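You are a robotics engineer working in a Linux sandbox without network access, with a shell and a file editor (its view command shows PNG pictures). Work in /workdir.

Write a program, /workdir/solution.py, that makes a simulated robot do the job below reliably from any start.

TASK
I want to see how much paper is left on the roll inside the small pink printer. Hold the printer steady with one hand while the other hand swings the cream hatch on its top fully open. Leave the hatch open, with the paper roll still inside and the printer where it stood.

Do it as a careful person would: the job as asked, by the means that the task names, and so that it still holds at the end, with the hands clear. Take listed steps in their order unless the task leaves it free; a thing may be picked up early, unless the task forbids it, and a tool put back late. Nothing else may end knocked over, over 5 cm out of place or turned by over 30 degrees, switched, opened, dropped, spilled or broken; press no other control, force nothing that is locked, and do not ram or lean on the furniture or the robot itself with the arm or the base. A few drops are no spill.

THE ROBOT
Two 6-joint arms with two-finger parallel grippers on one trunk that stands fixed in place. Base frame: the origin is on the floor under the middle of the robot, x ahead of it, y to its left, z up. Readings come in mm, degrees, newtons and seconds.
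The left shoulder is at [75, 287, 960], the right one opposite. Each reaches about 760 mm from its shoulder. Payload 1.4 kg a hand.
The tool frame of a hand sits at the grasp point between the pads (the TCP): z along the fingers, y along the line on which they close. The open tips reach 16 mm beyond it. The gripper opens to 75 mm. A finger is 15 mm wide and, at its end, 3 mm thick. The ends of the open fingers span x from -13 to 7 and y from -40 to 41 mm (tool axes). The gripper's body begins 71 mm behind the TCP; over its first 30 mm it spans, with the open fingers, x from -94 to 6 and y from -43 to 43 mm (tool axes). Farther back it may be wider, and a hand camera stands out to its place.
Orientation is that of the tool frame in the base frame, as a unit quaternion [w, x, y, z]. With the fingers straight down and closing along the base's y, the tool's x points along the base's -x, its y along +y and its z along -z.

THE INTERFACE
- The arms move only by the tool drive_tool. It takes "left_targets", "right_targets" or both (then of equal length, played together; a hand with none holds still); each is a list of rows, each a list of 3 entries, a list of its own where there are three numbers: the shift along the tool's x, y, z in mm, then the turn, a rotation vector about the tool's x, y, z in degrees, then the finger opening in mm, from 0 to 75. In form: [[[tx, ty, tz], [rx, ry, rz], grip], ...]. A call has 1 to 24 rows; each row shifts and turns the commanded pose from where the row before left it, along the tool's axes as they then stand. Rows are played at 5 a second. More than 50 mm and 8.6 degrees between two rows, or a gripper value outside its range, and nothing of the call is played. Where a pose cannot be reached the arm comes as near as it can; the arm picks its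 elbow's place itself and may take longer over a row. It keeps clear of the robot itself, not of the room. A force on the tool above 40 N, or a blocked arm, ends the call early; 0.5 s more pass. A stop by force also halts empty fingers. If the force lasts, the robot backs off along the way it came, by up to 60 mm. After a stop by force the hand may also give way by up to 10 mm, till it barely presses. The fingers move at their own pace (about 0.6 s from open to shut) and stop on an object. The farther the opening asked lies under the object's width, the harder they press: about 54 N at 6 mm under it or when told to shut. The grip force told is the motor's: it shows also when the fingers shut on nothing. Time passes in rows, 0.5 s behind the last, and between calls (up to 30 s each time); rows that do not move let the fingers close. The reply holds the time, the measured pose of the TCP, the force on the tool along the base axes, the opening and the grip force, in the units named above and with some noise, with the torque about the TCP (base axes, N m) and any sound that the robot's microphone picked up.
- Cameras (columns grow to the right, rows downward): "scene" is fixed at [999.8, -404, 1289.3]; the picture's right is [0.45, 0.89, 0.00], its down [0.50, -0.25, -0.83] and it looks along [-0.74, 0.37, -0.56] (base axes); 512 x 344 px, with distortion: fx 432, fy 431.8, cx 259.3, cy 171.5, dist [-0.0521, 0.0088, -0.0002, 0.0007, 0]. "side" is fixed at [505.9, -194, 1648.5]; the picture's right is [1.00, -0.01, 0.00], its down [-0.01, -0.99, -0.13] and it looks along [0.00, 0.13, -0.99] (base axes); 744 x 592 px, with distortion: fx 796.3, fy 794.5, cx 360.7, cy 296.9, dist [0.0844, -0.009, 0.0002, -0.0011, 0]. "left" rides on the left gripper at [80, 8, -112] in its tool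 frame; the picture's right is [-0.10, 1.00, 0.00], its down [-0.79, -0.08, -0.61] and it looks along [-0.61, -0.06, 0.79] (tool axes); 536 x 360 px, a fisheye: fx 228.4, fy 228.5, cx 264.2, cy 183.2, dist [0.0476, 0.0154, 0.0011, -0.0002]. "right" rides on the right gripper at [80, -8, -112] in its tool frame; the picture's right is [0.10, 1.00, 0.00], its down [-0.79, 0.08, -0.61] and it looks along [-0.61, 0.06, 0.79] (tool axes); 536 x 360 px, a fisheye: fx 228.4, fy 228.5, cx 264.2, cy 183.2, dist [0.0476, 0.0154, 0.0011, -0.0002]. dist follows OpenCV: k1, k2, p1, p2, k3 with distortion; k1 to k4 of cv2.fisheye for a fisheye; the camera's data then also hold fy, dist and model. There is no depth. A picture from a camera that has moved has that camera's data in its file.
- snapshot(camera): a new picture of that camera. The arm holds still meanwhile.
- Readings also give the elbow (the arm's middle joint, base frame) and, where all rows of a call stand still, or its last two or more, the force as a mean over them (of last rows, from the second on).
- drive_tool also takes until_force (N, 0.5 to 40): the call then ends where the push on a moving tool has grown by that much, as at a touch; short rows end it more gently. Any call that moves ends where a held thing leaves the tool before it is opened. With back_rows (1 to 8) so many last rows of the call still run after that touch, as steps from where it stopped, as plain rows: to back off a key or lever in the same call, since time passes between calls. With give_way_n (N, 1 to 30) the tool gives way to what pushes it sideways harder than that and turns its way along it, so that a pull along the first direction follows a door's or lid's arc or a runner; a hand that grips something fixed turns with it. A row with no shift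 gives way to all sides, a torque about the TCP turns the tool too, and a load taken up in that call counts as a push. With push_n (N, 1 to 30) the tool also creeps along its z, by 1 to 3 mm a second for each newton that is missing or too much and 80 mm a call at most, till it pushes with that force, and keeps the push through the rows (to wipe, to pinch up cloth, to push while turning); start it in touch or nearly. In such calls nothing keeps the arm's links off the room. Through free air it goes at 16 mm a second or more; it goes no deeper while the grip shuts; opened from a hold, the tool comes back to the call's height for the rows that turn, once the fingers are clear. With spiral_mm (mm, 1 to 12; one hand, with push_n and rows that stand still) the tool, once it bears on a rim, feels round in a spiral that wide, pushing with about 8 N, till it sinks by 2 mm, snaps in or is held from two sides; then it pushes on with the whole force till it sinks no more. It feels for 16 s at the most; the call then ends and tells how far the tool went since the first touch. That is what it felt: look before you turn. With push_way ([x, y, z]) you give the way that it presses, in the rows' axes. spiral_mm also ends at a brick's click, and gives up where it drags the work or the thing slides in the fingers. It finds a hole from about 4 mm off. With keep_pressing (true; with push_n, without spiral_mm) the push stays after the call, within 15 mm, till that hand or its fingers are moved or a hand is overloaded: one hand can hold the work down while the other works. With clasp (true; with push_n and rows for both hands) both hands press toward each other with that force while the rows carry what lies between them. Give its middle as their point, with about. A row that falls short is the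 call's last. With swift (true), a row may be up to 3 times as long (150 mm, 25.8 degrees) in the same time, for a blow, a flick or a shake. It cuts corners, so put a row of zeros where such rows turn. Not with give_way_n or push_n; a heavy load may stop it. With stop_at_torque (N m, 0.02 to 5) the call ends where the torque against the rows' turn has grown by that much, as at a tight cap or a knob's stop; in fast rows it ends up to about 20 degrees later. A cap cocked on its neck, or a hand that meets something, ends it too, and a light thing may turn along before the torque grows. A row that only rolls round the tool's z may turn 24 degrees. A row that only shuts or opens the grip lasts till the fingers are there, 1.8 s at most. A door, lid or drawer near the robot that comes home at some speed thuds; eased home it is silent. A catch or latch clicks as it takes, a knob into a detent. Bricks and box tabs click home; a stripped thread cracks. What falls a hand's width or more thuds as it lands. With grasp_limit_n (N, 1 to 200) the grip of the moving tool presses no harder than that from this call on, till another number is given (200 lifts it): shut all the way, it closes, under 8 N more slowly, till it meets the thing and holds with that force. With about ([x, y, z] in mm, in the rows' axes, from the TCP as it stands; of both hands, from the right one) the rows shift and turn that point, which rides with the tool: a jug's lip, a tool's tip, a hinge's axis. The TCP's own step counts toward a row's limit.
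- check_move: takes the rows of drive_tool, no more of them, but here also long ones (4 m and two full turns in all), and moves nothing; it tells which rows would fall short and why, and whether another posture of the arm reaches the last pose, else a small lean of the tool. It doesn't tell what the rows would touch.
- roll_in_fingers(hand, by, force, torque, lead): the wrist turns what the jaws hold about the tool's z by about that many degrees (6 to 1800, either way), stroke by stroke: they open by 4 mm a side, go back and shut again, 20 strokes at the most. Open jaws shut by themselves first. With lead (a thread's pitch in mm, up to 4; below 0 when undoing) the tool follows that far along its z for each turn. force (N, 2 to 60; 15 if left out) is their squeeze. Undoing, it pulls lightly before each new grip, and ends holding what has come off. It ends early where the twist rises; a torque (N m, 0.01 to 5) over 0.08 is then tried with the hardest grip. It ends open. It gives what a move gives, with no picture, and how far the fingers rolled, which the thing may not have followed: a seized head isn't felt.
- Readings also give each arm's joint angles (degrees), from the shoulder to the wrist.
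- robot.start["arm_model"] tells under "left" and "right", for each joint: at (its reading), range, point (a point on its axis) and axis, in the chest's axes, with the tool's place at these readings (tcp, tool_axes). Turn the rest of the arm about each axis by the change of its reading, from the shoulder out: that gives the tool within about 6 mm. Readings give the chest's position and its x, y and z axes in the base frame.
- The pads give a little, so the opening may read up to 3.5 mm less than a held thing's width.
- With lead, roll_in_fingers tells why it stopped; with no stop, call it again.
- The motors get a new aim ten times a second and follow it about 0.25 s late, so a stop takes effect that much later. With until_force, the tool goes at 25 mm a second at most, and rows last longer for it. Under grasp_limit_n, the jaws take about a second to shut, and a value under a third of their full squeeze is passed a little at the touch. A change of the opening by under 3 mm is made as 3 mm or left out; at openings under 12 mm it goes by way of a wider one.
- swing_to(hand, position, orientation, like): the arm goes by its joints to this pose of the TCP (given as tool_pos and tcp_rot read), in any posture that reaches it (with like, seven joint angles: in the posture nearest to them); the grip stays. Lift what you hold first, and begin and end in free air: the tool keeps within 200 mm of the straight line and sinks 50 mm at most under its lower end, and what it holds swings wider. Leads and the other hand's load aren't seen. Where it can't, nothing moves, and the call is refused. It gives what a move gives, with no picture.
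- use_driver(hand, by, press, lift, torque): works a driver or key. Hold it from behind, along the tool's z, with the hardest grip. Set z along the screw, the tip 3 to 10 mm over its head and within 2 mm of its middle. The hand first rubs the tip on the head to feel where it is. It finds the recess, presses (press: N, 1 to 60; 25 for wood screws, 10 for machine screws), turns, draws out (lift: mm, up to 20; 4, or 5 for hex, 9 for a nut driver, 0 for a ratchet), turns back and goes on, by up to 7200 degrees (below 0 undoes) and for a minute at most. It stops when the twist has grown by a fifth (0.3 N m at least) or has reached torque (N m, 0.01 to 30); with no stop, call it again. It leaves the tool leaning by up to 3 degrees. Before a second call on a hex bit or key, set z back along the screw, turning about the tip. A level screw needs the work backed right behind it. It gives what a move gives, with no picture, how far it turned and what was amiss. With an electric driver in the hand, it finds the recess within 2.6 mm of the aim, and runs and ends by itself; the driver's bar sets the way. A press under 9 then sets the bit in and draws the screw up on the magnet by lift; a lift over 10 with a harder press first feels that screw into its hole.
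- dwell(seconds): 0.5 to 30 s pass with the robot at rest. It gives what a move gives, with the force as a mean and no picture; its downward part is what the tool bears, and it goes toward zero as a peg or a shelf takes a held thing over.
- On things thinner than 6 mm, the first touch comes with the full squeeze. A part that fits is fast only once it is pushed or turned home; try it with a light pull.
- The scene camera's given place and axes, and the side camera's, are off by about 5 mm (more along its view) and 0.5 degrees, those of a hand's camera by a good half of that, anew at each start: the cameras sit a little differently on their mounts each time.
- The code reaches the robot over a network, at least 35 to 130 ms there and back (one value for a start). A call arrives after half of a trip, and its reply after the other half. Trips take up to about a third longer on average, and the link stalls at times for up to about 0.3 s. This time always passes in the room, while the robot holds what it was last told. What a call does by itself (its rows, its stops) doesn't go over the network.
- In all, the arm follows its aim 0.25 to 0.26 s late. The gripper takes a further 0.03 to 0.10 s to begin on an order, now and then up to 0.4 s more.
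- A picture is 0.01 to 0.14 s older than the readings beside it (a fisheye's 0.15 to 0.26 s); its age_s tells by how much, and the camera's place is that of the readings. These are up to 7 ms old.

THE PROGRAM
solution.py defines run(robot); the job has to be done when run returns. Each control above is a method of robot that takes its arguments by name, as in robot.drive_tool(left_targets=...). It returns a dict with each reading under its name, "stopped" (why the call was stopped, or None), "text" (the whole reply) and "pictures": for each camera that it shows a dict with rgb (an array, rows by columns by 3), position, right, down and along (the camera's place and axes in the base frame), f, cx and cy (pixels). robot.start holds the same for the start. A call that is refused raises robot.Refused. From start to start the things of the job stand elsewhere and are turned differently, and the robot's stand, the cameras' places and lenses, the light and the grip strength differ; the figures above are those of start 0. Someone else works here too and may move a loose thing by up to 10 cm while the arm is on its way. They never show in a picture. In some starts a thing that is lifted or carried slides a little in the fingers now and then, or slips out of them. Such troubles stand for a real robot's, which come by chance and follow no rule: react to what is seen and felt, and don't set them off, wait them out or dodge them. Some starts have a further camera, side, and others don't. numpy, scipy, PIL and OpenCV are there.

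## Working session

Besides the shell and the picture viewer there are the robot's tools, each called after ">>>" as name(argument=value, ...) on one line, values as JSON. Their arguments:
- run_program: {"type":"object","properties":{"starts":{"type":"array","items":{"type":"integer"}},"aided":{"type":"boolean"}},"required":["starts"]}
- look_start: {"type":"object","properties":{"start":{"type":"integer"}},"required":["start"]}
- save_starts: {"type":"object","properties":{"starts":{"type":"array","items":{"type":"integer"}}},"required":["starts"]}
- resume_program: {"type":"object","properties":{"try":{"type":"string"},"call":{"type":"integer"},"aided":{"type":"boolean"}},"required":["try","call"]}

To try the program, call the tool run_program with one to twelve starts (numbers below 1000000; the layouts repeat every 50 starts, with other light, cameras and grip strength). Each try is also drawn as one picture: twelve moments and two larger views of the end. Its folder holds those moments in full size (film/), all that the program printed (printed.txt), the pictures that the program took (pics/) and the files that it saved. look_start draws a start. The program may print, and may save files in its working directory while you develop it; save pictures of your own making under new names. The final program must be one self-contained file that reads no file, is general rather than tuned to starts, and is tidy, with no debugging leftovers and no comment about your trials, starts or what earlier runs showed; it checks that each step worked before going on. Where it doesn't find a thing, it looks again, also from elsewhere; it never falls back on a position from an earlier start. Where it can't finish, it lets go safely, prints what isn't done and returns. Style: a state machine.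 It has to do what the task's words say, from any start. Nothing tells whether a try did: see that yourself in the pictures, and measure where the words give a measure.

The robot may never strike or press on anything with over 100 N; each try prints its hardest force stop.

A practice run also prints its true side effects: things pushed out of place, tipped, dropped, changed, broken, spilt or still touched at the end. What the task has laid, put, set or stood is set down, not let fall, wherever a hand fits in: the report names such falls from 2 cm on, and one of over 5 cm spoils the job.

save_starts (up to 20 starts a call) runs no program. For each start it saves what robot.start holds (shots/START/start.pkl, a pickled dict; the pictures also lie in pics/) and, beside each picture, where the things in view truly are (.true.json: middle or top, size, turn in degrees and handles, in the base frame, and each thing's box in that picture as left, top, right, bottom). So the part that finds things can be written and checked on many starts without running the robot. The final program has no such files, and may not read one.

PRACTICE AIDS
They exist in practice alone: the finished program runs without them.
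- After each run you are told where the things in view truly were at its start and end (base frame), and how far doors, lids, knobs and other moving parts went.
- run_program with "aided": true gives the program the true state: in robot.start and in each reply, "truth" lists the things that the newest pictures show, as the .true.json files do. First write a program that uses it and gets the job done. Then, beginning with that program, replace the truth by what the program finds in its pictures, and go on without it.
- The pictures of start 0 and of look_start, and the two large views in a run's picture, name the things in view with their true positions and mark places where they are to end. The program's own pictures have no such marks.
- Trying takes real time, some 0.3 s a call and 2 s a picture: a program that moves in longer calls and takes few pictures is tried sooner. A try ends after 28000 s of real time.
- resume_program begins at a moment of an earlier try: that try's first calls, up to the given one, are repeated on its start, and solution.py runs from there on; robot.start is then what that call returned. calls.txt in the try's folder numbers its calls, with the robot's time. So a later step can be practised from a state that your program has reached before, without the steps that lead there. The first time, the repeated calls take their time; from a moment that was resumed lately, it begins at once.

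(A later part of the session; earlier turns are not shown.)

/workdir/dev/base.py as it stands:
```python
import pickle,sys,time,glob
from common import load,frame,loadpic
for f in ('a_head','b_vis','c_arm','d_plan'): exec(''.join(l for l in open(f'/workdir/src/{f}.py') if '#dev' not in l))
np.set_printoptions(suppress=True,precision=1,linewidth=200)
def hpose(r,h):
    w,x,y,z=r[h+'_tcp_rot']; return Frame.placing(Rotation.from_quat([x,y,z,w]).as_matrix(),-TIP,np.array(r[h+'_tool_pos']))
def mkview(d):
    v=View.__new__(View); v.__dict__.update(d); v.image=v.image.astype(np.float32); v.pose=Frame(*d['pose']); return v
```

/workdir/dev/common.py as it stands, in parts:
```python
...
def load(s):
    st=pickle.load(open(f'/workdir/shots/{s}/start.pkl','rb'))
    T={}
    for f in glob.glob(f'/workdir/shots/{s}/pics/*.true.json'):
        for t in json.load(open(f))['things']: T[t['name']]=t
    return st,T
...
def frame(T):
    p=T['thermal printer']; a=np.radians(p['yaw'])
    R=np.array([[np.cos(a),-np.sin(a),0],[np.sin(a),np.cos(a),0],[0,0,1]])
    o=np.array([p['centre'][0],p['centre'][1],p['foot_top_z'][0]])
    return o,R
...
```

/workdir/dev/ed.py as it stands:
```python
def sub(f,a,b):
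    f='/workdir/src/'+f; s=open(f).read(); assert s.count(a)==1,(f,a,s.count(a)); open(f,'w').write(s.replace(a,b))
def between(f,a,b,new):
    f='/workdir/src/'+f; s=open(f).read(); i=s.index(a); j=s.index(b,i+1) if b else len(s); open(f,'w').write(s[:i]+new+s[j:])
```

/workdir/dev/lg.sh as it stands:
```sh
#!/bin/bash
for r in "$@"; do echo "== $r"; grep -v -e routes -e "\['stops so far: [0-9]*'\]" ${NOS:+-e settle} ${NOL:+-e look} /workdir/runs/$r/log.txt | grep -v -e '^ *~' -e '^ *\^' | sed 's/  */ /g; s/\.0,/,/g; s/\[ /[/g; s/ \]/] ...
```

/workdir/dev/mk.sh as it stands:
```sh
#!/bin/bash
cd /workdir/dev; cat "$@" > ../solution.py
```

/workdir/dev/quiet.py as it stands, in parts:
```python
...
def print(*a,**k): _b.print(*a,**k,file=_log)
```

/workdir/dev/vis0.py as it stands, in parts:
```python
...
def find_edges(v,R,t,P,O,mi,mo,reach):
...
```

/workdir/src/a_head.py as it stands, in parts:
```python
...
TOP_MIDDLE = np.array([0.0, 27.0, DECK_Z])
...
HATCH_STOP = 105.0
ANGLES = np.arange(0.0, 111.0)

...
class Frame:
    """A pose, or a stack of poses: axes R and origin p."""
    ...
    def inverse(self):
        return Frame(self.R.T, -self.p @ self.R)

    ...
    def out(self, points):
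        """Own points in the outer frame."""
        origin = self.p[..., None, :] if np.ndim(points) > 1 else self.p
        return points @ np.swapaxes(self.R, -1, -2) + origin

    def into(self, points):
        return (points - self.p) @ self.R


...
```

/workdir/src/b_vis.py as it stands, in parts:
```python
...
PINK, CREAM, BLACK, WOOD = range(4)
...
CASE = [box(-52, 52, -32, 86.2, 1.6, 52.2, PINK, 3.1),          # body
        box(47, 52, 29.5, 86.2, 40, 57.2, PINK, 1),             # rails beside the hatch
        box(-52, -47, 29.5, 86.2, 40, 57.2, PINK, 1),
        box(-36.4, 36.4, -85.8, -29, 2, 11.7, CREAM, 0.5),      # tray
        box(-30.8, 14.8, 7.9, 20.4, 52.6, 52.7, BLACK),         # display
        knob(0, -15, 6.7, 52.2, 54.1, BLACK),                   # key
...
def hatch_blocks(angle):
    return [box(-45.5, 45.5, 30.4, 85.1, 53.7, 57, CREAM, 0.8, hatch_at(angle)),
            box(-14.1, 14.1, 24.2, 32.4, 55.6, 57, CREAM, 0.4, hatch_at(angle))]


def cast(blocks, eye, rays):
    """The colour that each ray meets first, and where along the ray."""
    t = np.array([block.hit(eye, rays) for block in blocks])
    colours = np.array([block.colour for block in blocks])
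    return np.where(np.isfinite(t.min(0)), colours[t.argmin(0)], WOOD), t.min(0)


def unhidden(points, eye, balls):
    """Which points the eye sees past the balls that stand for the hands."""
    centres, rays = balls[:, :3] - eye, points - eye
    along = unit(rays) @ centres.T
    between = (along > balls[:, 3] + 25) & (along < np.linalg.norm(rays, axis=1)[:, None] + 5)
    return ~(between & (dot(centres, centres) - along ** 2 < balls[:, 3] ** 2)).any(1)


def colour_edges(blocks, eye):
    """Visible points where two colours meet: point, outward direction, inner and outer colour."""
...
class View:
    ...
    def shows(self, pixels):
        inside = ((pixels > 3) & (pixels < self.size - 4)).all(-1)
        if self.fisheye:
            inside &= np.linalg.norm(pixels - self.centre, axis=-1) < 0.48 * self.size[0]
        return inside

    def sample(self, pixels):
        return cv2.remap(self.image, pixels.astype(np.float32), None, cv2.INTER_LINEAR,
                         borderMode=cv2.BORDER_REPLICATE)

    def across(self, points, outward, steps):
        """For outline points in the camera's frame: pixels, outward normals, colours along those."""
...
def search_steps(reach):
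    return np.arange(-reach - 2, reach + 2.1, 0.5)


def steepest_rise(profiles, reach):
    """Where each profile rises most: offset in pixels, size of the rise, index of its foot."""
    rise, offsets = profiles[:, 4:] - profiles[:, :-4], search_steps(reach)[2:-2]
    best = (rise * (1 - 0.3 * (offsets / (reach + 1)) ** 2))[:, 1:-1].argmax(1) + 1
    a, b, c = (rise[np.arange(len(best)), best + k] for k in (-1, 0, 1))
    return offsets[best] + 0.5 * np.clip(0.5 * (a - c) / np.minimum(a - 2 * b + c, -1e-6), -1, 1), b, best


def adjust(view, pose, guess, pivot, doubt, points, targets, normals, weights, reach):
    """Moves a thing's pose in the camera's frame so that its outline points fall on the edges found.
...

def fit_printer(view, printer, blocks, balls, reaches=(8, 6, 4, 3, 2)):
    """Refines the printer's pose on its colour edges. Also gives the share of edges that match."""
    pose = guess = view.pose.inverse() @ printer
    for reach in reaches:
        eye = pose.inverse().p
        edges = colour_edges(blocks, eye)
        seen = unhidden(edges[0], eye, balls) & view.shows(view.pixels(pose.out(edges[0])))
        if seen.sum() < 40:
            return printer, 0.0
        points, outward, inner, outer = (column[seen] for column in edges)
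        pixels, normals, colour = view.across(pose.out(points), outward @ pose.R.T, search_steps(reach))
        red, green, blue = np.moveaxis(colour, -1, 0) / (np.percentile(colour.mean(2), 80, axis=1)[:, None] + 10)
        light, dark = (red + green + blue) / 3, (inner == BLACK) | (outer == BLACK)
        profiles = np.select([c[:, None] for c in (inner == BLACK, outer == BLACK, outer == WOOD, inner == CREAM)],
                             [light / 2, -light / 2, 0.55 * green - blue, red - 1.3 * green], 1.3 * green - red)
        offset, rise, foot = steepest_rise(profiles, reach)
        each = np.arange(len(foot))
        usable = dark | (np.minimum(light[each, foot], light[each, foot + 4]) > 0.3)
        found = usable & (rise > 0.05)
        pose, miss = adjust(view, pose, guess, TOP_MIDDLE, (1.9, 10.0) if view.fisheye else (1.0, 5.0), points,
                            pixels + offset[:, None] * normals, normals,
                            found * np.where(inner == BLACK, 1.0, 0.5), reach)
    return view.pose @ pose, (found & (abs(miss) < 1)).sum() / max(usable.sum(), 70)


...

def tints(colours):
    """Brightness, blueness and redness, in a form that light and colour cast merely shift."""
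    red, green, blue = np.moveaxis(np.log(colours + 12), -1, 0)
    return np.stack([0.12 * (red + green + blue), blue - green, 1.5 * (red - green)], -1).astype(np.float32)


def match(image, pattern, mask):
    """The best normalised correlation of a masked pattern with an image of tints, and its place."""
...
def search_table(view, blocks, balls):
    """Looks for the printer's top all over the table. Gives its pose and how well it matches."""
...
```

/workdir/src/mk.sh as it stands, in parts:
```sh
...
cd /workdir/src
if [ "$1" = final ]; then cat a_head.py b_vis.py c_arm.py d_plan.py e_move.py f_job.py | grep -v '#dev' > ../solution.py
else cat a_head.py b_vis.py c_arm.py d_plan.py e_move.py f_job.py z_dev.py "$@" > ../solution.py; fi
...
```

```bash
cd /workdir/dev; cat > t.py <<'E'
from ed import *
between('b_vis.py',"def fit_printer(","def tints(",'''def find_edges(view, pose, blocks, balls, reach):
    """Seeks the colour edges of blocks, posed in the camera's frame, within so many pixels.

    Gives for each edge point in clear sight: the point, its pixel and normal, how far along that
    the edge was found, and a weight, which is zero where none was.
    """
    eye = pose.inverse().p
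    points, outward, inner, outer = colour_edges(blocks, eye)
    pixels, normals, colour = view.across(pose.out(points), outward @ pose.R.T, search_steps(reach))
    red, green, blue = np.moveaxis(colour, -1, 0) / (np.percentile(colour.mean(2), 80, axis=1)[:, None] + 10)
    light, dark = (red + green + blue) / 3, (inner == BLACK) | (outer == BLACK)
    profiles = np.select([c[:, None] for c in (inner == BLACK, outer == BLACK, outer == WOOD, inner == CREAM)],
                         [light / 2, -light / 2, 0.55 * green - blue, red - 1.3 * green], 1.3 * green - red)
    offset, rise, foot = steepest_rise(profiles, reach)
    each = np.arange(len(foot))
    lit = dark | (np.minimum(light[each, foot], light[each, foot + 4]) > 0.3)
    seen = lit & unhidden(points, eye, balls) & view.shows(pixels)
    weights = (rise > 0.05) * np.where(inner == BLACK, 1.0, 0.5)
    return [column[seen] for column in (points, pixels, normals, offset, weights)]


def fit_printer(view, printer, blocks, balls, reaches=(8, 6, 4, 3, 2)):
    """Refines the printer's pose on its colour edges. Also gives the share of edges that match."""
    pose = guess = view.pose.inverse() @ printer
    for reach in reaches:
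        points, pixels, normals, offset, weights = find_edges(view, pose, blocks, balls, reach)
        if len(points) < 35:
            return printer, 0.0
        pose, miss = adjust(view, pose, guess, TOP_MIDDLE, (1.9, 10.0) if view.fisheye else (1.0, 5.0), points,
                            pixels + offset[:, None] * normals, normals, weights, reach)
    return view.pose @ pose, ((weights > 0) & (abs(miss) < 1)).sum() / max(len(points), 70)


def hatch_votes(view, printer, balls):
    """How well the picture fits each of the hatch's angles: edges that are there less those missing."""
    pose, votes = view.pose.inverse() @ fit_printer(view, printer, CASE, balls, (3, 2))[0], []
    for angle in ANGLES:
        *_, offset, weights = find_edges(view, pose, CASE + hatch_blocks(angle), balls, 3)
        votes.append(np.sum((weights > 0) * np.exp(-0.5 * offset ** 2) - 0.6))
    return np.array(votes)


''')
sub('a_head.py',"ANGLES = np.arange(0.0, 111.0)","ANGLES = np.arange(0.0, 111.0, 2.5)")
E
python3 t.py; cat > tang.py <<'E'
from base import *
import collections
D=pickle.load(open('ang.pkl','rb')); res=collections.defaultdict(list); last=None
for v in D:
    view=mkview(v['view']); g=Frame(*v['guess']); dist=np.linalg.norm(g.into(view.pose.p)-TOP_MIDDLE); eye=g.into(view.pose.p)
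    if view.fisheye and (eye[2]<200): continue
    key=(v['run'],v['cam'],round(v['true']/4),round(dist/40))
    if key in res['k'] and v['cam']!='side': continue
    res['k'].append(key)
    pr,q=fit_printer(view,Frame(*v['fit']) if view.fisheye else g,CASE,v['balls'])
    t=time.time(); w=hatch_votes(view,pr,v['balls']); t=time.time()-t; a=ANGLES[w.argmax()]
    res[v['cam'] if not view.fisheye else 'hand' if dist<300 else 'rest'].append('%.0f:%+.0f(%.0f,%.0f)'%(v['true'],a-v['true'],w.max()-w[abs(ANGLES-a)>6].max(),w.max()-w[abs(ANGLES-a)>16].max()))
print(t); del res['k']
for k,v in res.items(): print(k,' '.join(v).replace('-0:','0:'))
E
python3 tang.py
```

```text
0.5565648078918457
scene 0:+0(27,42) 0:+0(18,35) 86:-1(12,22) 88:-1(13,15) 97:+1(12,34) 105:+0(39,43) 0:+2(30,37) 27:+0(21,21) 85:+3(12,18) 91:+2(15,18) 105:+2(15,15) 0:+0(14,37) 0:+0(27,42) 68:-1(28,57) 105:+0(46,60) 0:+2(14,25) 80:+2(8,8) 105:+0(45,45) 0:+2(21,25) 105:+2(22,22) 0:+0(33,56) 105:+0(50,58)
side 0:+0(12,44) 0:+2(3,12) 0:+8(0,17) 0:+0(23,43) 86:-26(0,0) 88:-23(0,0) 97:-37(0,0) 105:-40(0,0) 105:+0(27,27) 105:+0(27,27) 0:+0(10,10) 85:+5(0,1) 105:-40(0,0) 105:+0(39,56) 105:+0(39,56) 0:+0(25,26) 0:+2(9,17) 0:+0(8,14) 0:+0(12,44) 105:+0(25,36) 105:+0(24,35) 0:+0(33,53) 80:-0(6,22) 105:+0(19,43) 105:+0(36,51) 105:+0(36,52) 0:+0(9,46) 105:+0(13,19) 105:+0(29,52) 105:+0(28,53) 0:+0(25,53) 105:+0(23,23) 105:+0(43,53) 105:+0(42,53)
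hand 86:+2(20,44) 88:+2(18,40) 97:+1(23,41) 105:+2(18,34) 27:+0(33,55) 85:-2(34,47) 91:-4(23,31) 105:+0(40,54) 68:-68(1,1) 68:+2(25,43) 105:+2(13,27) 80:-0(28,41) 105:+2(18,38)
rest 105:+2(24,31) 105:+2(19,25) 105:+0(16,32) 105:+0(46,55) 105:+5(0,0) 105:+2(52,71) 105:+5(6,25) 105:+2(36,46) 105:+0(44,62) 105:-5(28,45) 105:+2(37,37) 105:-5(6,22) 105:+2(37,64)
```

```bash
cd /workdir/dev; cat > t.py <<'E'
from base import *
D=pickle.load(open('ang.pkl','rb')); out=[]; seen=set(); o2=[]
for v in D:
    view=mkview(v['view']); pr=Frame(*v['fit']); eye=pr.into(view.pose.p)
    key=(v['run'],v['cam'],round(np.linalg.norm(eye)/60))
    if v['true']<100 or eye[2]<200 or key in seen: continue
    seen.add(key)
    def med(pts,rim=True):
        px=view.pixels(view.pose.into(pr.out(pts))); top=pts+(eye-pts)*((54-pts[:,2])/(eye[2]-pts[:,2]))[:,None]
        ok=unhidden(pts,eye,v['balls'])&view.shows(px)&(cast(hatch_blocks(105),eye,pts-eye)[1]>1)
        if rim: ok&=(abs(top[:,:2]-[0,56])<[43,23]).all(1)
        if ok.sum()<4: return np.full(3,np.nan)
        R,G,B=np.log(view.sample(px[ok][None])[0]+12).T; return np.median([G,R-G,R-B],1)
    deck=med(np.linspace([-40,2,52],[40,2,52],15),0); roll=med(np.linspace([-20,54,40],[20,54,40],15))-deck
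    cav=med(np.vstack([np.linspace([s*40,40,42],[s*40,70,42],8) for s in (-np.sign(eye[0]),)]))-deck
    out.append('%s %.2f/%.2f'%(v['cam'][:2],roll[1],cav[1]))
    if view.fisheye and np.linalg.norm(eye)>330:
        p,q=search_table(view,CASE+hatch_blocks(105),np.zeros((0,4))); o,P=frame(v['T']); o2.append('%.2f %.0f'%(q,np.linalg.norm(p.p-o)))
print(out); print(o2)
E
python3 t.py; for r in 013_start11 013_start25; do NOS= ./lg.sh $r | sed -n '/STATE pinch/,/STATE [us]/p' | cut -c1-100 | head -22; done
```

```text
['sc -0.08/0.07', 'si nan/nan', 'le nan/nan', 'si -0.13/0.03', 'le -0.12/0.06', 'ri -0.11/0.07', 'sc -0.05/0.02', 'si nan/nan', 'ri nan/nan', 'ri nan/nan', 'le -0.03/nan', 'sc nan/nan', 'ri nan/nan', 'si -0.11/-0.00', 'ri nan/0.01', 'le -0.14/0.01', 'sc -0.12/0.04', 'si -0.16/0.00', 'ri nan/nan', 'ri -0.16/0.01', 'le -0.14/0.02', 'sc -0.06/0.05', 'si -0.11/0.00', 'le nan/nan', 'le nan/nan', 'ri -0.10/0.05', 'sc -0.14/0.09', 'si -0.12/nan', 'le nan/0.03', 'ri -0.10/0.05']
['0.82 13', '0.15 416', '0.92 2', '0.17 169', '0.06 237', '0.09 160', '0.92 20', '0.88 4', '0.91 28', '0.88 4', '0.08 353', '0.79 4', '0.08 356', '0.09 382']
STATE pinch
 !! #17 ["right joints allow a turn about the tool's z of: [150, -90.0]"]
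 #18 look r 0.89 d [4.2 1.7 -5.3] 3 toe [-2.5 2.4 133.7]
 !! #19 ["right joints allow a turn about the tool's z of: [150, -90.0]"]
 #20 look r 0.86 d [-1.1 2. 1.9] 0 toe [-0.7 17.7 70.3]
 !! #21 ["right joints allow a turn about the tool's z of: [150, -90.0]"]
 settle [1.7 3.3 4.2] [0.8 -0.3 -0.] [0.2 0.9 -0.3 -0.3 -0.3 -0.4]
 !! #22 ["right joints allow a turn about the tool's z of: [150, -90.0]"]
 settle [1.7 2.8 2.8] [0.8 -0.5 0.1] [0.2 1.1 -0.3 0.5 -0.3 -0.3]
 !! #23 ["right joints allow a turn about the tool's z of: [150, -90.0]"]
 settle [-0.1 -0.6 -2.3] [-0.4 -0.2 -0.] [0. 0.8 -0.2 0.3 0.1 -0.2]
 #24 look r 0.85 d [-0.5 0.3 0.3] 0 toe [0.4 23. 54.9]
 !! #25 ["right joints allow a turn about the tool's z of: [150, -90.0]"]
 settle [0.5 -0. 0.6] [-0.2 -0. 0.4] [0.1 0.6 0.4 -0.4 -0.1 0.2]
 #26 look r 0.83 d [-0.2 0.1 -0.1] 0 toe [0.7 23.8 52.3]
 !! #27 ["right joints allow a turn about the tool's z of: [150, -90.0]"]
STATE unlatch
STATE pinch
 !! #66 ["right joints allow a turn about the tool's z of: [140, -90.0]"]
 #67 look r 0.85 d [5.6 -7.1 1.3] 2 toe [-6.6 49.8 175.7]
 !! #68 ["right joints allow a turn about the tool's z of: [140, -90.0]"]
 #69 look r 0.71 d [-1.4 3.3 -0.] 1 toe [1.9 61.2 125.2]
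STATE pinch
 !! #18 ["left joints allow a turn about the tool's z of: [90, -150.0]"]
 #19 look l 0.97 d [6.8 7.8 5.] 4 toe [-2.5 1.8 127.]
 !! #20 ["left joints allow a turn about the tool's z of: [90, -140.0]"]
 #21 look l 0.92 d [-0.6 -3.1 -1.1] 0 toe [-2.2 26.8 79.3]
 !! #22 ["left joints allow a turn about the tool's z of: [90, -140.0]"]
 settle [0.3 1. -0.3] [0.4 -0.1 -0.2] [-0.1 0.9 -0. -0. -0.3 -0.1]
 #23 look l 0.85 d [-2.3 -0.8 0.2] 0 toe [2.6 25.8 57.]
 !! #24 ["left joints allow a turn about the tool's z of: [90, -140.0]"]
 settle [2.1 0.7 2.5] [-0.1 -0.3 -0.2] [0. 1. 0.4 -0.8 -0.1 -0.]
 !! #25 ["left joints allow a turn about the tool's z of: [90, -140.0]"]
 settle [1.7 0.6 2.4] [-0.1 -0.3 -0.2] [0.1 1. 0.9 -1.6 0.2 -0.]
 !! #26 ["left joints allow a turn about the tool's z of: [90, -140.0]"]
 settle [2.3 1.1 2.5] [0.1 -0.3 -0.1] [0.2 1.2 1.2 -2.1 0.4 0.2]
 !! #27 ["left joints allow a turn about the tool's z of: [90, -140.0]"]
 settle [0.3 0.4 2.2] [0.1 -0.2 0.2] [0.2 1.4 1.5 -2.4 0.6 0.5]
 !! #28 ["left joints allow a turn about the tool's z of: [90, -150.0]"]
 settle [0.5 0.5 2.] [0.4 -0. 0.1] [0.2 1.8 1. -1.9 0.7 0.8]
 !! #29 ["left joints allow a turn about the tool's z of: [90, -150.0]"]
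 settle [0.4 0.5 1.6] [0.2 -0. 0.3] [0.3 2.1 0.7 -1.6 0.7 1.1]
 #30 look l 0.86 d [-2.3 -1. -0.9] 1 toe [2.7 25.4 54.]
 !! #31 ["left joints allow a turn about the tool's z of: [90, -150.0]"]
```

```bash
cd /workdir/src; cat mk.sh; wc -l *.py; cat a_head.py b_vis.py
```

```text
#!/bin/bash
# mk.sh [hookfile]  -> dev build ;  mk.sh final -> clean build
cd /workdir/src
if [ "$1" = final ]; then cat a_head.py b_vis.py c_arm.py d_plan.py e_move.py f_job.py | grep -v '#dev' > ../solution.py
else cat a_head.py b_vis.py c_arm.py d_plan.py e_move.py f_job.py z_dev.py "$@" > ../solution.py; fi
python3 -m py_compile ../solution.py && wc -l ../solution.py
  106 a_head.py
  312 b_vis.py
  123 c_arm.py
  142 d_plan.py
  163 e_move.py
  170 f_job.py
   22 x1.py
    1 x2.py
   52 z_dev.py
 1091 total
"""Open the hatch of the small pink printer.

One hand pins the printer to the table with its shut fingertips. The other pinches the hatch's
tab, pulls the catch open and carries the hatch round to its stop. Units: mm, degrees, newtons.

Printer frame: origin on the table under the printer, y from the paper tray to the hinge, z up.
Hand frame: the tool's axes, with the origin at the very end of the fingers.
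"""
from collections import namedtuple
from itertools import product

import cv2
import numpy as np
from scipy.spatial.distance import cdist
from scipy.spatial.transform import Rotation

X, Y, Z = np.eye(3)
TABLE_Z = 750.0

# The printer.
DECK_Z = 52.0
TOP_MIDDLE = np.array([0.0, 27.0, DECK_Z])
HINGE = np.array([0.0, 86.0, 53.0])
TAB = np.array([0.0, 26.5, 56.0])
TAB_WIDTH = 28.0
HATCH_STOP = 105.0
ANGLES = np.arange(0.0, 111.0, 2.5)

# The hands and arms.
TIP = np.array([0.0, 0.0, 17.5])                # the fingers' end, from the TCP
TOE = np.array([6.7, 0.0, 0.0])                 # that end's corner on the camera's side
LENS = np.array([80.0, 0.0, -129.5])
STIFFNESS = np.array([80.0, 80.0, 80.0, 10.0, 10.0, 10.0])      # N m per radian
PINCH_OPENING = 40.0
MOST_LAG = 36.5                                 # a hand turned farther from its aim counts as blocked
MOST_FORCE = 32.0

GOOD_FIT = 0.5                                  # share of the printer's edges that a picture must show


# ---------------------------------------------------------------------------- geometry

def unit(v):
    return v / np.maximum(np.linalg.norm(v, axis=-1, keepdims=True), 1e-9)


def dot(a, b):
    return (a * b).sum(-1)


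def turn(axis, degrees=1.0):
    """Rotation matrices about an axis; a rotation vector in degrees needs no second argument."""
    return Rotation.from_rotvec(np.multiply.outer(np.radians(degrees), axis)).as_matrix()


def rotvec(R):
    return np.degrees(Rotation.from_matrix(R).as_rotvec())


def aim(heading, tilt, roll=0.0):
    """Hand axes, tilted from straight down toward a heading. At roll 0 the camera is below."""
    return turn(Z, heading) @ turn(Y, 180.0 - tilt) @ turn(Z, roll)


class Frame:
    """A pose, or a stack of poses: axes R and origin p."""

    def __init__(self, R, p):
        self.R, self.p = np.asarray(R, float), np.asarray(p, float)

    @classmethod
    def placing(cls, R, own, at):
        """The pose with axes R whose own point lies at the given place."""
        return cls(R, at - dot(R, np.asarray(own)[..., None, :]))

    def __matmul__(self, other):
        return Frame(self.R @ other.R, self.p + dot(self.R, other.p[..., None, :]))

    def __getitem__(self, index):
        return Frame(self.R[index], self.p[index])

    def inverse(self):
        return Frame(self.R.T, -self.p @ self.R)

    def shifted(self, by):
        return Frame(self.R, self.p + by)

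    def out(self, points):
        """Own points in the outer frame."""
        origin = self.p[..., None, :] if np.ndim(points) > 1 else self.p
        return points @ np.swapaxes(self.R, -1, -2) + origin

    def into(self, points):
        return (points - self.p) @ self.R


def hatch_at(angle):
    """Carries points of the shut hatch to where they are at this opening angle."""
    return Frame.placing(turn(-X, angle), HINGE, HINGE)


def hinge_angle(points):
    """How far round the hinge points of the printer frame lie."""
    return np.degrees(np.arctan2(points[..., 2] - HINGE[2], HINGE[1] - points[..., 1]))


# ---------------------------------------------------------------------------- the printer's looks

PINK, CREAM, BLACK, WOOD = range(4)
COLOURS = np.array([[220, 175, 165], [225, 218, 210], [15, 15, 20], [140, 108, 50]], np.float32)


class Block:
    """A convex prism with edges rounded by a radius."""

    def __init__(self, outline, bottom, top, colour, radius=0.0, place=Frame(np.eye(3), np.zeros(3))):
        count = len(outline)
        index = np.arange(count)
        after = np.roll(index, -1)
        low, high = (place.out(np.c_[outline, np.full(count, z)]) for z in (bottom, top))
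        up = place.R[:, 2]
        self.colour, self.radius, self.centre = colour, radius, (low + high).mean(0) / 2
        self.normals = np.vstack([unit(np.cross(low[after] - low, up)), up, -up])
        self.levels = dot(self.normals, np.vstack([low, high[0], low[0]])) + radius
        self.starts = np.vstack([high, low, low[after]])
        self.ends = np.vstack([high[after], low[after], high[after]])
        self.faces = np.c_[np.tile(index, 3), np.r_[[count] * count, [count + 1] * count, after]]

    def hit(self, eye, rays):
        """Where along each ray it enters the block; infinite where it misses."""
        slope = rays @ self.normals.T
        t = (self.levels - self.normals @ eye) / np.where(abs(slope) < 1e-9, 1e-9, slope)
        enter, leave = np.where(slope < 0, t, -np.inf).max(1), np.where(slope >= 0, t, np.inf).min(1)
        return np.where((enter < leave) & (enter > 0), enter, np.inf)

    def silhouette(self, eye):
        """Points on the block's outline as seen from the eye, and the outward direction at each."""
        facing = (self.normals @ eye > self.levels)[self.faces]
        edges = self.ends - self.starts
        counts = np.round(np.linalg.norm(edges, axis=1) / 3).astype(int) * (facing[:, 0] != facing[:, 1])
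        edge = np.repeat(np.arange(len(edges)), counts)
        along = np.concatenate([(np.arange(n) + 0.5) / max(n, 1) for n in counts])
        points = self.starts[edge] + along[:, None] * edges[edge]
        outward = unit(np.cross(edges[edge], points - eye))
        outward *= np.sign(dot(points - self.centre, outward))[:, None]
        return points + self.radius * outward, outward


def box(x0, x1, y0, y1, z0, z1, colour, r=0.0, *place):
    corners = [[x0 + r, y0 + r], [x1 - r, y0 + r], [x1 - r, y1 - r], [x0 + r, y1 - r]]
    return Block(corners, z0 + r, z1 - r, colour, r, *place)


def knob(x, y, radius, z0, z1, colour):
    a = np.arange(16) * np.pi / 8
    return Block([x, y] + 1.02 * radius * np.c_[np.cos(a), np.sin(a)], z0, z1, colour)


CASE = [box(-52, 52, -32, 86.2, 1.6, 52.2, PINK, 3.1),          # body
        box(47, 52, 29.5, 86.2, 40, 57.2, PINK, 1),             # rails beside the hatch
        box(-52, -47, 29.5, 86.2, 40, 57.2, PINK, 1),
        box(-36.4, 36.4, -85.8, -29, 2, 11.7, CREAM, 0.5),      # tray
        box(-30.8, 14.8, 7.9, 20.4, 52.6, 52.7, BLACK),         # display
        knob(0, -15, 6.7, 52.2, 54.1, BLACK),                   # key
        knob(-28, -13, 9.3, 53.2, 62.9, CREAM),                 # dial
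        box(15, 23, -20.5, -13.5, 52.2, 58, CREAM, 0.5)]        # switch


def hatch_blocks(angle):
    return [box(-45.5, 45.5, 30.4, 85.1, 53.7, 57, CREAM, 0.8, hatch_at(angle)),
            box(-14.1, 14.1, 24.2, 32.4, 55.6, 57, CREAM, 0.4, hatch_at(angle))]


def cast(blocks, eye, rays):
    """The colour that each ray meets first, and where along the ray."""
    t = np.array([block.hit(eye, rays) for block in blocks])
    colours = np.array([block.colour for block in blocks])
    return np.where(np.isfinite(t.min(0)), colours[t.argmin(0)], WOOD), t.min(0)


def unhidden(points, eye, balls):
    """Which points the eye sees past the balls that stand for the hands."""
    centres, rays = balls[:, :3] - eye, points - eye
    along = unit(rays) @ centres.T
    between = (along > balls[:, 3] + 25) & (along < np.linalg.norm(rays, axis=1)[:, None] + 5)
    return ~(between & (dot(centres, centres) - along ** 2 < balls[:, 3] ** 2)).any(1)


def colour_edges(blocks, eye):
    """Visible points where two colours meet: point, outward direction, inner and outer colour."""
    found = []
    for block in blocks:
        points, outward = block.silhouette(eye)
        rays, others = points - eye, [b for b in blocks if b is not block]
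        millimetre = 1 / np.linalg.norm(rays, axis=1)
        inner, t = cast(others, eye, rays - 0.8 * outward)
        own = block.hit(eye, rays - 0.8 * outward)
        keep = (t > 1 - 3 * millimetre) & ((t > own - 0.3 * millimetre) | (inner == block.colour))
        outer, t = cast(others, eye, rays + 0.6 * outward)
        keep &= (t > 1 - 3 * millimetre) & (outer != block.colour)
        keep &= outer == cast(others, eye, rays + 2.5 * outward)[0]
        keep &= (outer != WOOD) | (points[:, 2] + 350 * unit(rays)[:, 2] < 0)
        found.append((points[keep], outward[keep], np.full(keep.sum(), block.colour), outer[keep]))
    return [np.concatenate(column) for column in zip(*found)]


# ---------------------------------------------------------------------------- seeing

class View:
    """A picture with its lens and the camera's pose."""

    def __init__(self, picture):
        axes = np.column_stack([picture["right"], picture["down"], picture["along"]])
        self.pose = Frame(Rotation.from_matrix(axes).as_matrix(), picture["position"])
        self.image = cv2.GaussianBlur(np.asarray(picture["rgb"], np.float32), (0, 0), 0.7)
        self.size = np.array(self.image.shape[1::-1])
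        self.focal = np.array([picture["f"], picture.get("fy", picture["f"])])
        self.centre = np.array([picture["cx"], picture["cy"]])
        self.fisheye = picture.get("model") == "fisheye"
        self.dist = np.zeros(5) if picture.get("dist") is None else np.array(picture["dist"], float)

    def pixels(self, points):
        """Pixels of points in the camera's frame."""
        (x, y, z), d = np.moveaxis(points, -1, 0), self.dist
        if self.fisheye:
            r = np.maximum(np.hypot(x, y), 1e-9)
            angle = np.arctan2(r, z)
            k = angle * np.polyval([*d[3::-1], 1], angle ** 2) / r
            u, v = k * x, k * y
        else:
            x, y = (np.clip(c / np.maximum(z, 1e-3), -2, 2) for c in (x, y))
            rr = x * x + y * y
            k = np.polyval([d[4], d[1], d[0], 1], rr)
            u = k * x + 2 * d[2] * x * y + d[3] * (rr + 2 * x * x)
            v = k * y + 2 * d[3] * x * y + d[2] * (rr + 2 * y * y)
        return np.stack([u, v], -1) * self.focal + self.centre

    def shows(self, pixels):
        inside = ((pixels > 3) & (pixels < self.size - 4)).all(-1)
        if self.fisheye:
            inside &= np.linalg.norm(pixels - self.centre, axis=-1) < 0.48 * self.size[0]
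        return inside

    def sample(self, pixels):
        return cv2.remap(self.image, pixels.astype(np.float32), None, cv2.INTER_LINEAR,
                         borderMode=cv2.BORDER_REPLICATE)

    def across(self, points, outward, steps):
        """For outline points in the camera's frame: pixels, outward normals, colours along those."""
        pixels = self.pixels(points)
        along = unit(self.pixels(points + 0.1 * unit(np.cross(outward, points))) - pixels)
        normals = along[:, ::-1] * [-1, 1]
        line = pixels[:, None] + steps[:, None] * normals[:, None]
        return pixels, normals, sum(self.sample(line + k * along[:, None]) for k in (-1, 0, 1)) / 3


def search_steps(reach):
    return np.arange(-reach - 2, reach + 2.1, 0.5)


def steepest_rise(profiles, reach):
    """Where each profile rises most: offset in pixels, size of the rise, index of its foot."""
    rise, offsets = profiles[:, 4:] - profiles[:, :-4], search_steps(reach)[2:-2]
    best = (rise * (1 - 0.3 * (offsets / (reach + 1)) ** 2))[:, 1:-1].argmax(1) + 1
    a, b, c = (rise[np.arange(len(best)), best + k] for k in (-1, 0, 1))
    return offsets[best] + 0.5 * np.clip(0.5 * (a - c) / np.minimum(a - 2 * b + c, -1e-6), -1, 1), b, best


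def adjust(view, pose, guess, pivot, doubt, points, targets, normals, weights, reach):
    """Moves a thing's pose in the camera's frame so that its outline points fall on the edges found.

    doubt: by how many degrees and millimetres about the pivot the guess may be off.
    """
    prior = np.diag(np.repeat(doubt, 3) ** -2.0)
    for i in range(6):
        seen, middle = pose.out(points), pose.out(pivot)
        pixels = view.pixels(seen)
        miss = dot(targets - pixels, normals)
        slope = np.stack([dot(view.pixels(seen + 0.05 * e) - pixels, normals) / 0.05 for e in (X, Y, Z)], 1)
        J = np.c_[np.radians(np.cross(seen - middle, slope)), slope]
        scale = max(0.5, 0.4 * reach * 0.75 ** i)
        w = weights / (scale + miss ** 2 / scale) ** 2
        back = np.r_[rotvec(guess.R @ pose.R.T), guess.out(pivot) - middle]
        step = np.linalg.solve(J.T @ (J * w[:, None]) + prior, J.T @ (w * miss) + prior @ back)
        pose = Frame.placing(turn(step[:3]) @ pose.R, pivot, middle + step[3:])
    return pose, dot(targets - view.pixels(pose.out(points)), normals)


def find_edges(view, pose, blocks, balls, reach):
    """Seeks the colour edges of blocks, posed in the camera's frame, within so many pixels.

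    Gives for each edge point in clear sight: the point, its pixel and normal, how far along that
    the edge was found, and a weight, which is zero where none was.
    """
    eye = pose.inverse().p
    points, outward, inner, outer = colour_edges(blocks, eye)
    pixels, normals, colour = view.across(pose.out(points), outward @ pose.R.T, search_steps(reach))
    red, green, blue = np.moveaxis(colour, -1, 0) / (np.percentile(colour.mean(2), 80, axis=1)[:, None] + 10)
    light, dark = (red + green + blue) / 3, (inner == BLACK) | (outer == BLACK)
    profiles = np.select([c[:, None] for c in (inner == BLACK, outer == BLACK, outer == WOOD, inner == CREAM)],
                         [light / 2, -light / 2, 0.55 * green - blue, red - 1.3 * green], 1.3 * green - red)
    offset, rise, foot = steepest_rise(profiles, reach)
    each = np.arange(len(foot))
    lit = dark | (np.minimum(light[each, foot], light[each, foot + 4]) > 0.3)
    seen = lit & unhidden(points, eye, balls) & view.shows(pixels)
    weights = (rise > 0.05) * np.where(inner == BLACK, 1.0, 0.5)
    return [column[seen] for column in (points, pixels, normals, offset, weights)]


def fit_printer(view, printer, blocks, balls, reaches=(8, 6, 4, 3, 2)):
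    """Refines the printer's pose on its colour edges. Also gives the share of edges that match."""
    pose = guess = view.pose.inverse() @ printer
    for reach in reaches:
        points, pixels, normals, offset, weights = find_edges(view, pose, blocks, balls, reach)
        if len(points) < 35:
            return printer, 0.0
        pose, miss = adjust(view, pose, guess, TOP_MIDDLE, (1.9, 10.0) if view.fisheye else (1.0, 5.0), points,
                            pixels + offset[:, None] * normals, normals, weights, reach)
    return view.pose @ pose, ((weights > 0) & (abs(miss) < 1)).sum() / max(len(points), 70)


def hatch_votes(view, printer, balls):
    """How well the picture fits each of the hatch's angles: edges that are there less those missing."""
    pose, votes = view.pose.inverse() @ fit_printer(view, printer, CASE, balls, (3, 2))[0], []
    for angle in ANGLES:
        *_, offset, weights = find_edges(view, pose, CASE + hatch_blocks(angle), balls, 3)
        votes.append(np.sum((weights > 0) * np.exp(-0.5 * offset ** 2) - 0.6))
    return np.array(votes)


def tints(colours):
    """Brightness, blueness and redness, in a form that light and colour cast merely shift."""
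    red, green, blue = np.moveaxis(np.log(colours + 12), -1, 0)
    return np.stack([0.12 * (red + green + blue), blue - green, 1.5 * (red - green)], -1).astype(np.float32)


def match(image, pattern, mask):
    """The best normalised correlation of a masked pattern with an image of tints, and its place."""
    mask = mask.astype(np.float32)
    pattern = tints(cv2.GaussianBlur(pattern, (0, 0), 0.6))
    pattern = (pattern - pattern[mask > 0].mean(0)) * mask[..., None]
    sums = [cv2.matchTemplate(plane, mask, cv2.TM_CCORR) for plane in (dot(image, image), *cv2.split(image))]
    spread = np.maximum(sums[0] - sum(s * s for s in sums[1:]) / mask.sum(), 0) + 0.003 * mask.sum()
    scores = cv2.matchTemplate(image, pattern / (np.linalg.norm(pattern) + 1e-6), cv2.TM_CCORR) / np.sqrt(spread)
    _, score, _, place = cv2.minMaxLoc(scores)
    return score, np.array(place)


def search_table(view, blocks, balls):
    """Looks for the printer's top all over the table. Gives its pose and how well it matches."""
    cell, corner = 2.5, np.array([250.0, -500.0])
    x, y = np.meshgrid(np.arange(0, 640, cell), np.arange(0, 1000, cell))
    pixels = view.pixels(view.pose.into(np.dstack([x, y, 0 * x]) + [*corner, TABLE_Z + DECK_Z]))
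    plan_view = tints(np.where(view.shows(pixels)[..., None], view.sample(pixels), COLOURS[WOOD]))
    x, y = np.meshgrid(*[np.arange(-30, 31) * cell] * 2)
    candidates = []
    for yaw in range(0, 360, 6):
        top = np.dstack([x, y, 0 * x]) @ turn(Z, yaw)
        colours = cast(blocks, TOP_MIDDLE + 1e5 * Z, top.reshape(-1, 3) - 1e5 * Z)[0].reshape(x.shape)
        score, place = match(plan_view, COLOURS[colours], (abs(top[..., :2]) < [51, 58]).all(-1))
        middle = np.append(corner + (place + 30) * cell, TABLE_Z + DECK_Z)
        candidates.append((score, Frame.placing(turn(Z, yaw), TOP_MIDDLE, middle)))
    candidates.sort(key=lambda c: -c[0])
    return max((fit_printer(view, guess, blocks, balls, (5, 4, 3, 2)) for _, guess in candidates[:3]),
               key=lambda fit: fit[1])


def search_nearby(view, printer, blocks, balls):
    """Finds the printer in a hand's picture, given that the hand may point some degrees off."""
    eye = printer.into(view.pose.p)
    ahead = unit(TOP_MIDDLE - 10 * Z - eye)
    right = unit(np.cross(ahead, printer.R.T @ view.pose.R[:, 1]))
    sight = np.column_stack([right, np.cross(ahead, right), ahead])
    cell, half, spare = 0.012, 55, 20
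    x, y = np.meshgrid(*[np.arange(-half - spare, half + spare + 1) * cell] * 2)
    inner, candidates = (slice(spare, -spare),) * 2, []
    rays = np.dstack([x, y, 1 + 0 * x])
    model_rays = (rays[inner] @ sight.T).reshape(-1, 3)
    colours, depth = cast(blocks, eye, model_rays)
    mask = (colours != WOOD) & unhidden(eye + model_rays * np.minimum(depth, 1e3)[:, None], eye, balls)
    shape = x[inner].shape
    for roll in (-5, 0, 5):
        axes = printer.R @ sight @ turn(Z, roll)
        pixels = view.pixels(rays @ axes.T @ view.pose.R)
        shown = mask.reshape(shape) & view.shows(pixels)[inner]
        if shown.sum() < 200:
            return printer, 0.0
        score, place = match(tints(view.sample(pixels)), COLOURS[colours.reshape(shape)], shown)
        shift = np.degrees((place - spare) * cell)
        R = axes @ turn(np.array([-shift[1], shift[0], 0])) @ sight.T
        candidates.append((score, Frame.placing(R, eye, view.pose.p)))
    return fit_printer(view, max(candidates, key=lambda c: c[0])[1], blocks, balls, (12, 10, 8, 6, 4, 3, 2))


def camera_mount(view, hand, opening):
    """The camera's true pose in the hand frame, from the outline of the open fingers."""
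    backs = [(6, 3.4, -3), (6, 4.2, -7.5), (6, 5.9, -17.5), (6, 7.7, -27.5), (6, 10.1, -33.5),
             (6, 16.0, -47.5), (6, 21.8, -61.5)]
    faces = [(4, 0.2, -1.5), (0, 0.1, -1.5), (-5, 0.2, -1.8), (-10, 0.5, -5.5), (-20, 0.8, -15.5),
             (-35, 2.1, -30.5), (-50, 3.4, -45.5)]
    ends = [(6, 1.2, -0.8), (6, 1.6, -0.8)]
    outline = [np.array([a + u * (b - a) + opening / 2 * Y, b - a, out]) * [1, side, 1]
               for side in (-1, 1) for line, out in ((backs, Y), (faces, -Y), (ends, Z))
               for a, b in zip(np.array(line), np.array(line[1:])) for u in (1 / 6, 1 / 2, 5 / 6)]
    points, along, away = np.moveaxis(outline, 1, 0)
    pose = guess = view.pose.inverse() @ hand
    eye = pose.inverse().p
    outward = unit(np.cross(along, points - eye))
    outward *= np.sign(dot(outward, away))[:, None]
    for reach in (12, 8, 5, 3, 2, 2):
        pixels, normals, colour = view.across(pose.out(points), outward @ pose.R.T, search_steps(reach))
        light = np.sqrt(colour[..., :2].mean(2))
        offset, rise, _ = steepest_rise(6 * np.log(light + 1) if reach > 3 else light, reach)
        pose, miss = adjust(view, pose, guess, eye, (0.3, 2.5), points, pixels + offset[:, None] * normals,
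                            normals, rise > 0.5, reach)
    return (pose if np.mean((rise > 0.5) & (abs(miss) < 1)) > 0.4 else guess).inverse()
```

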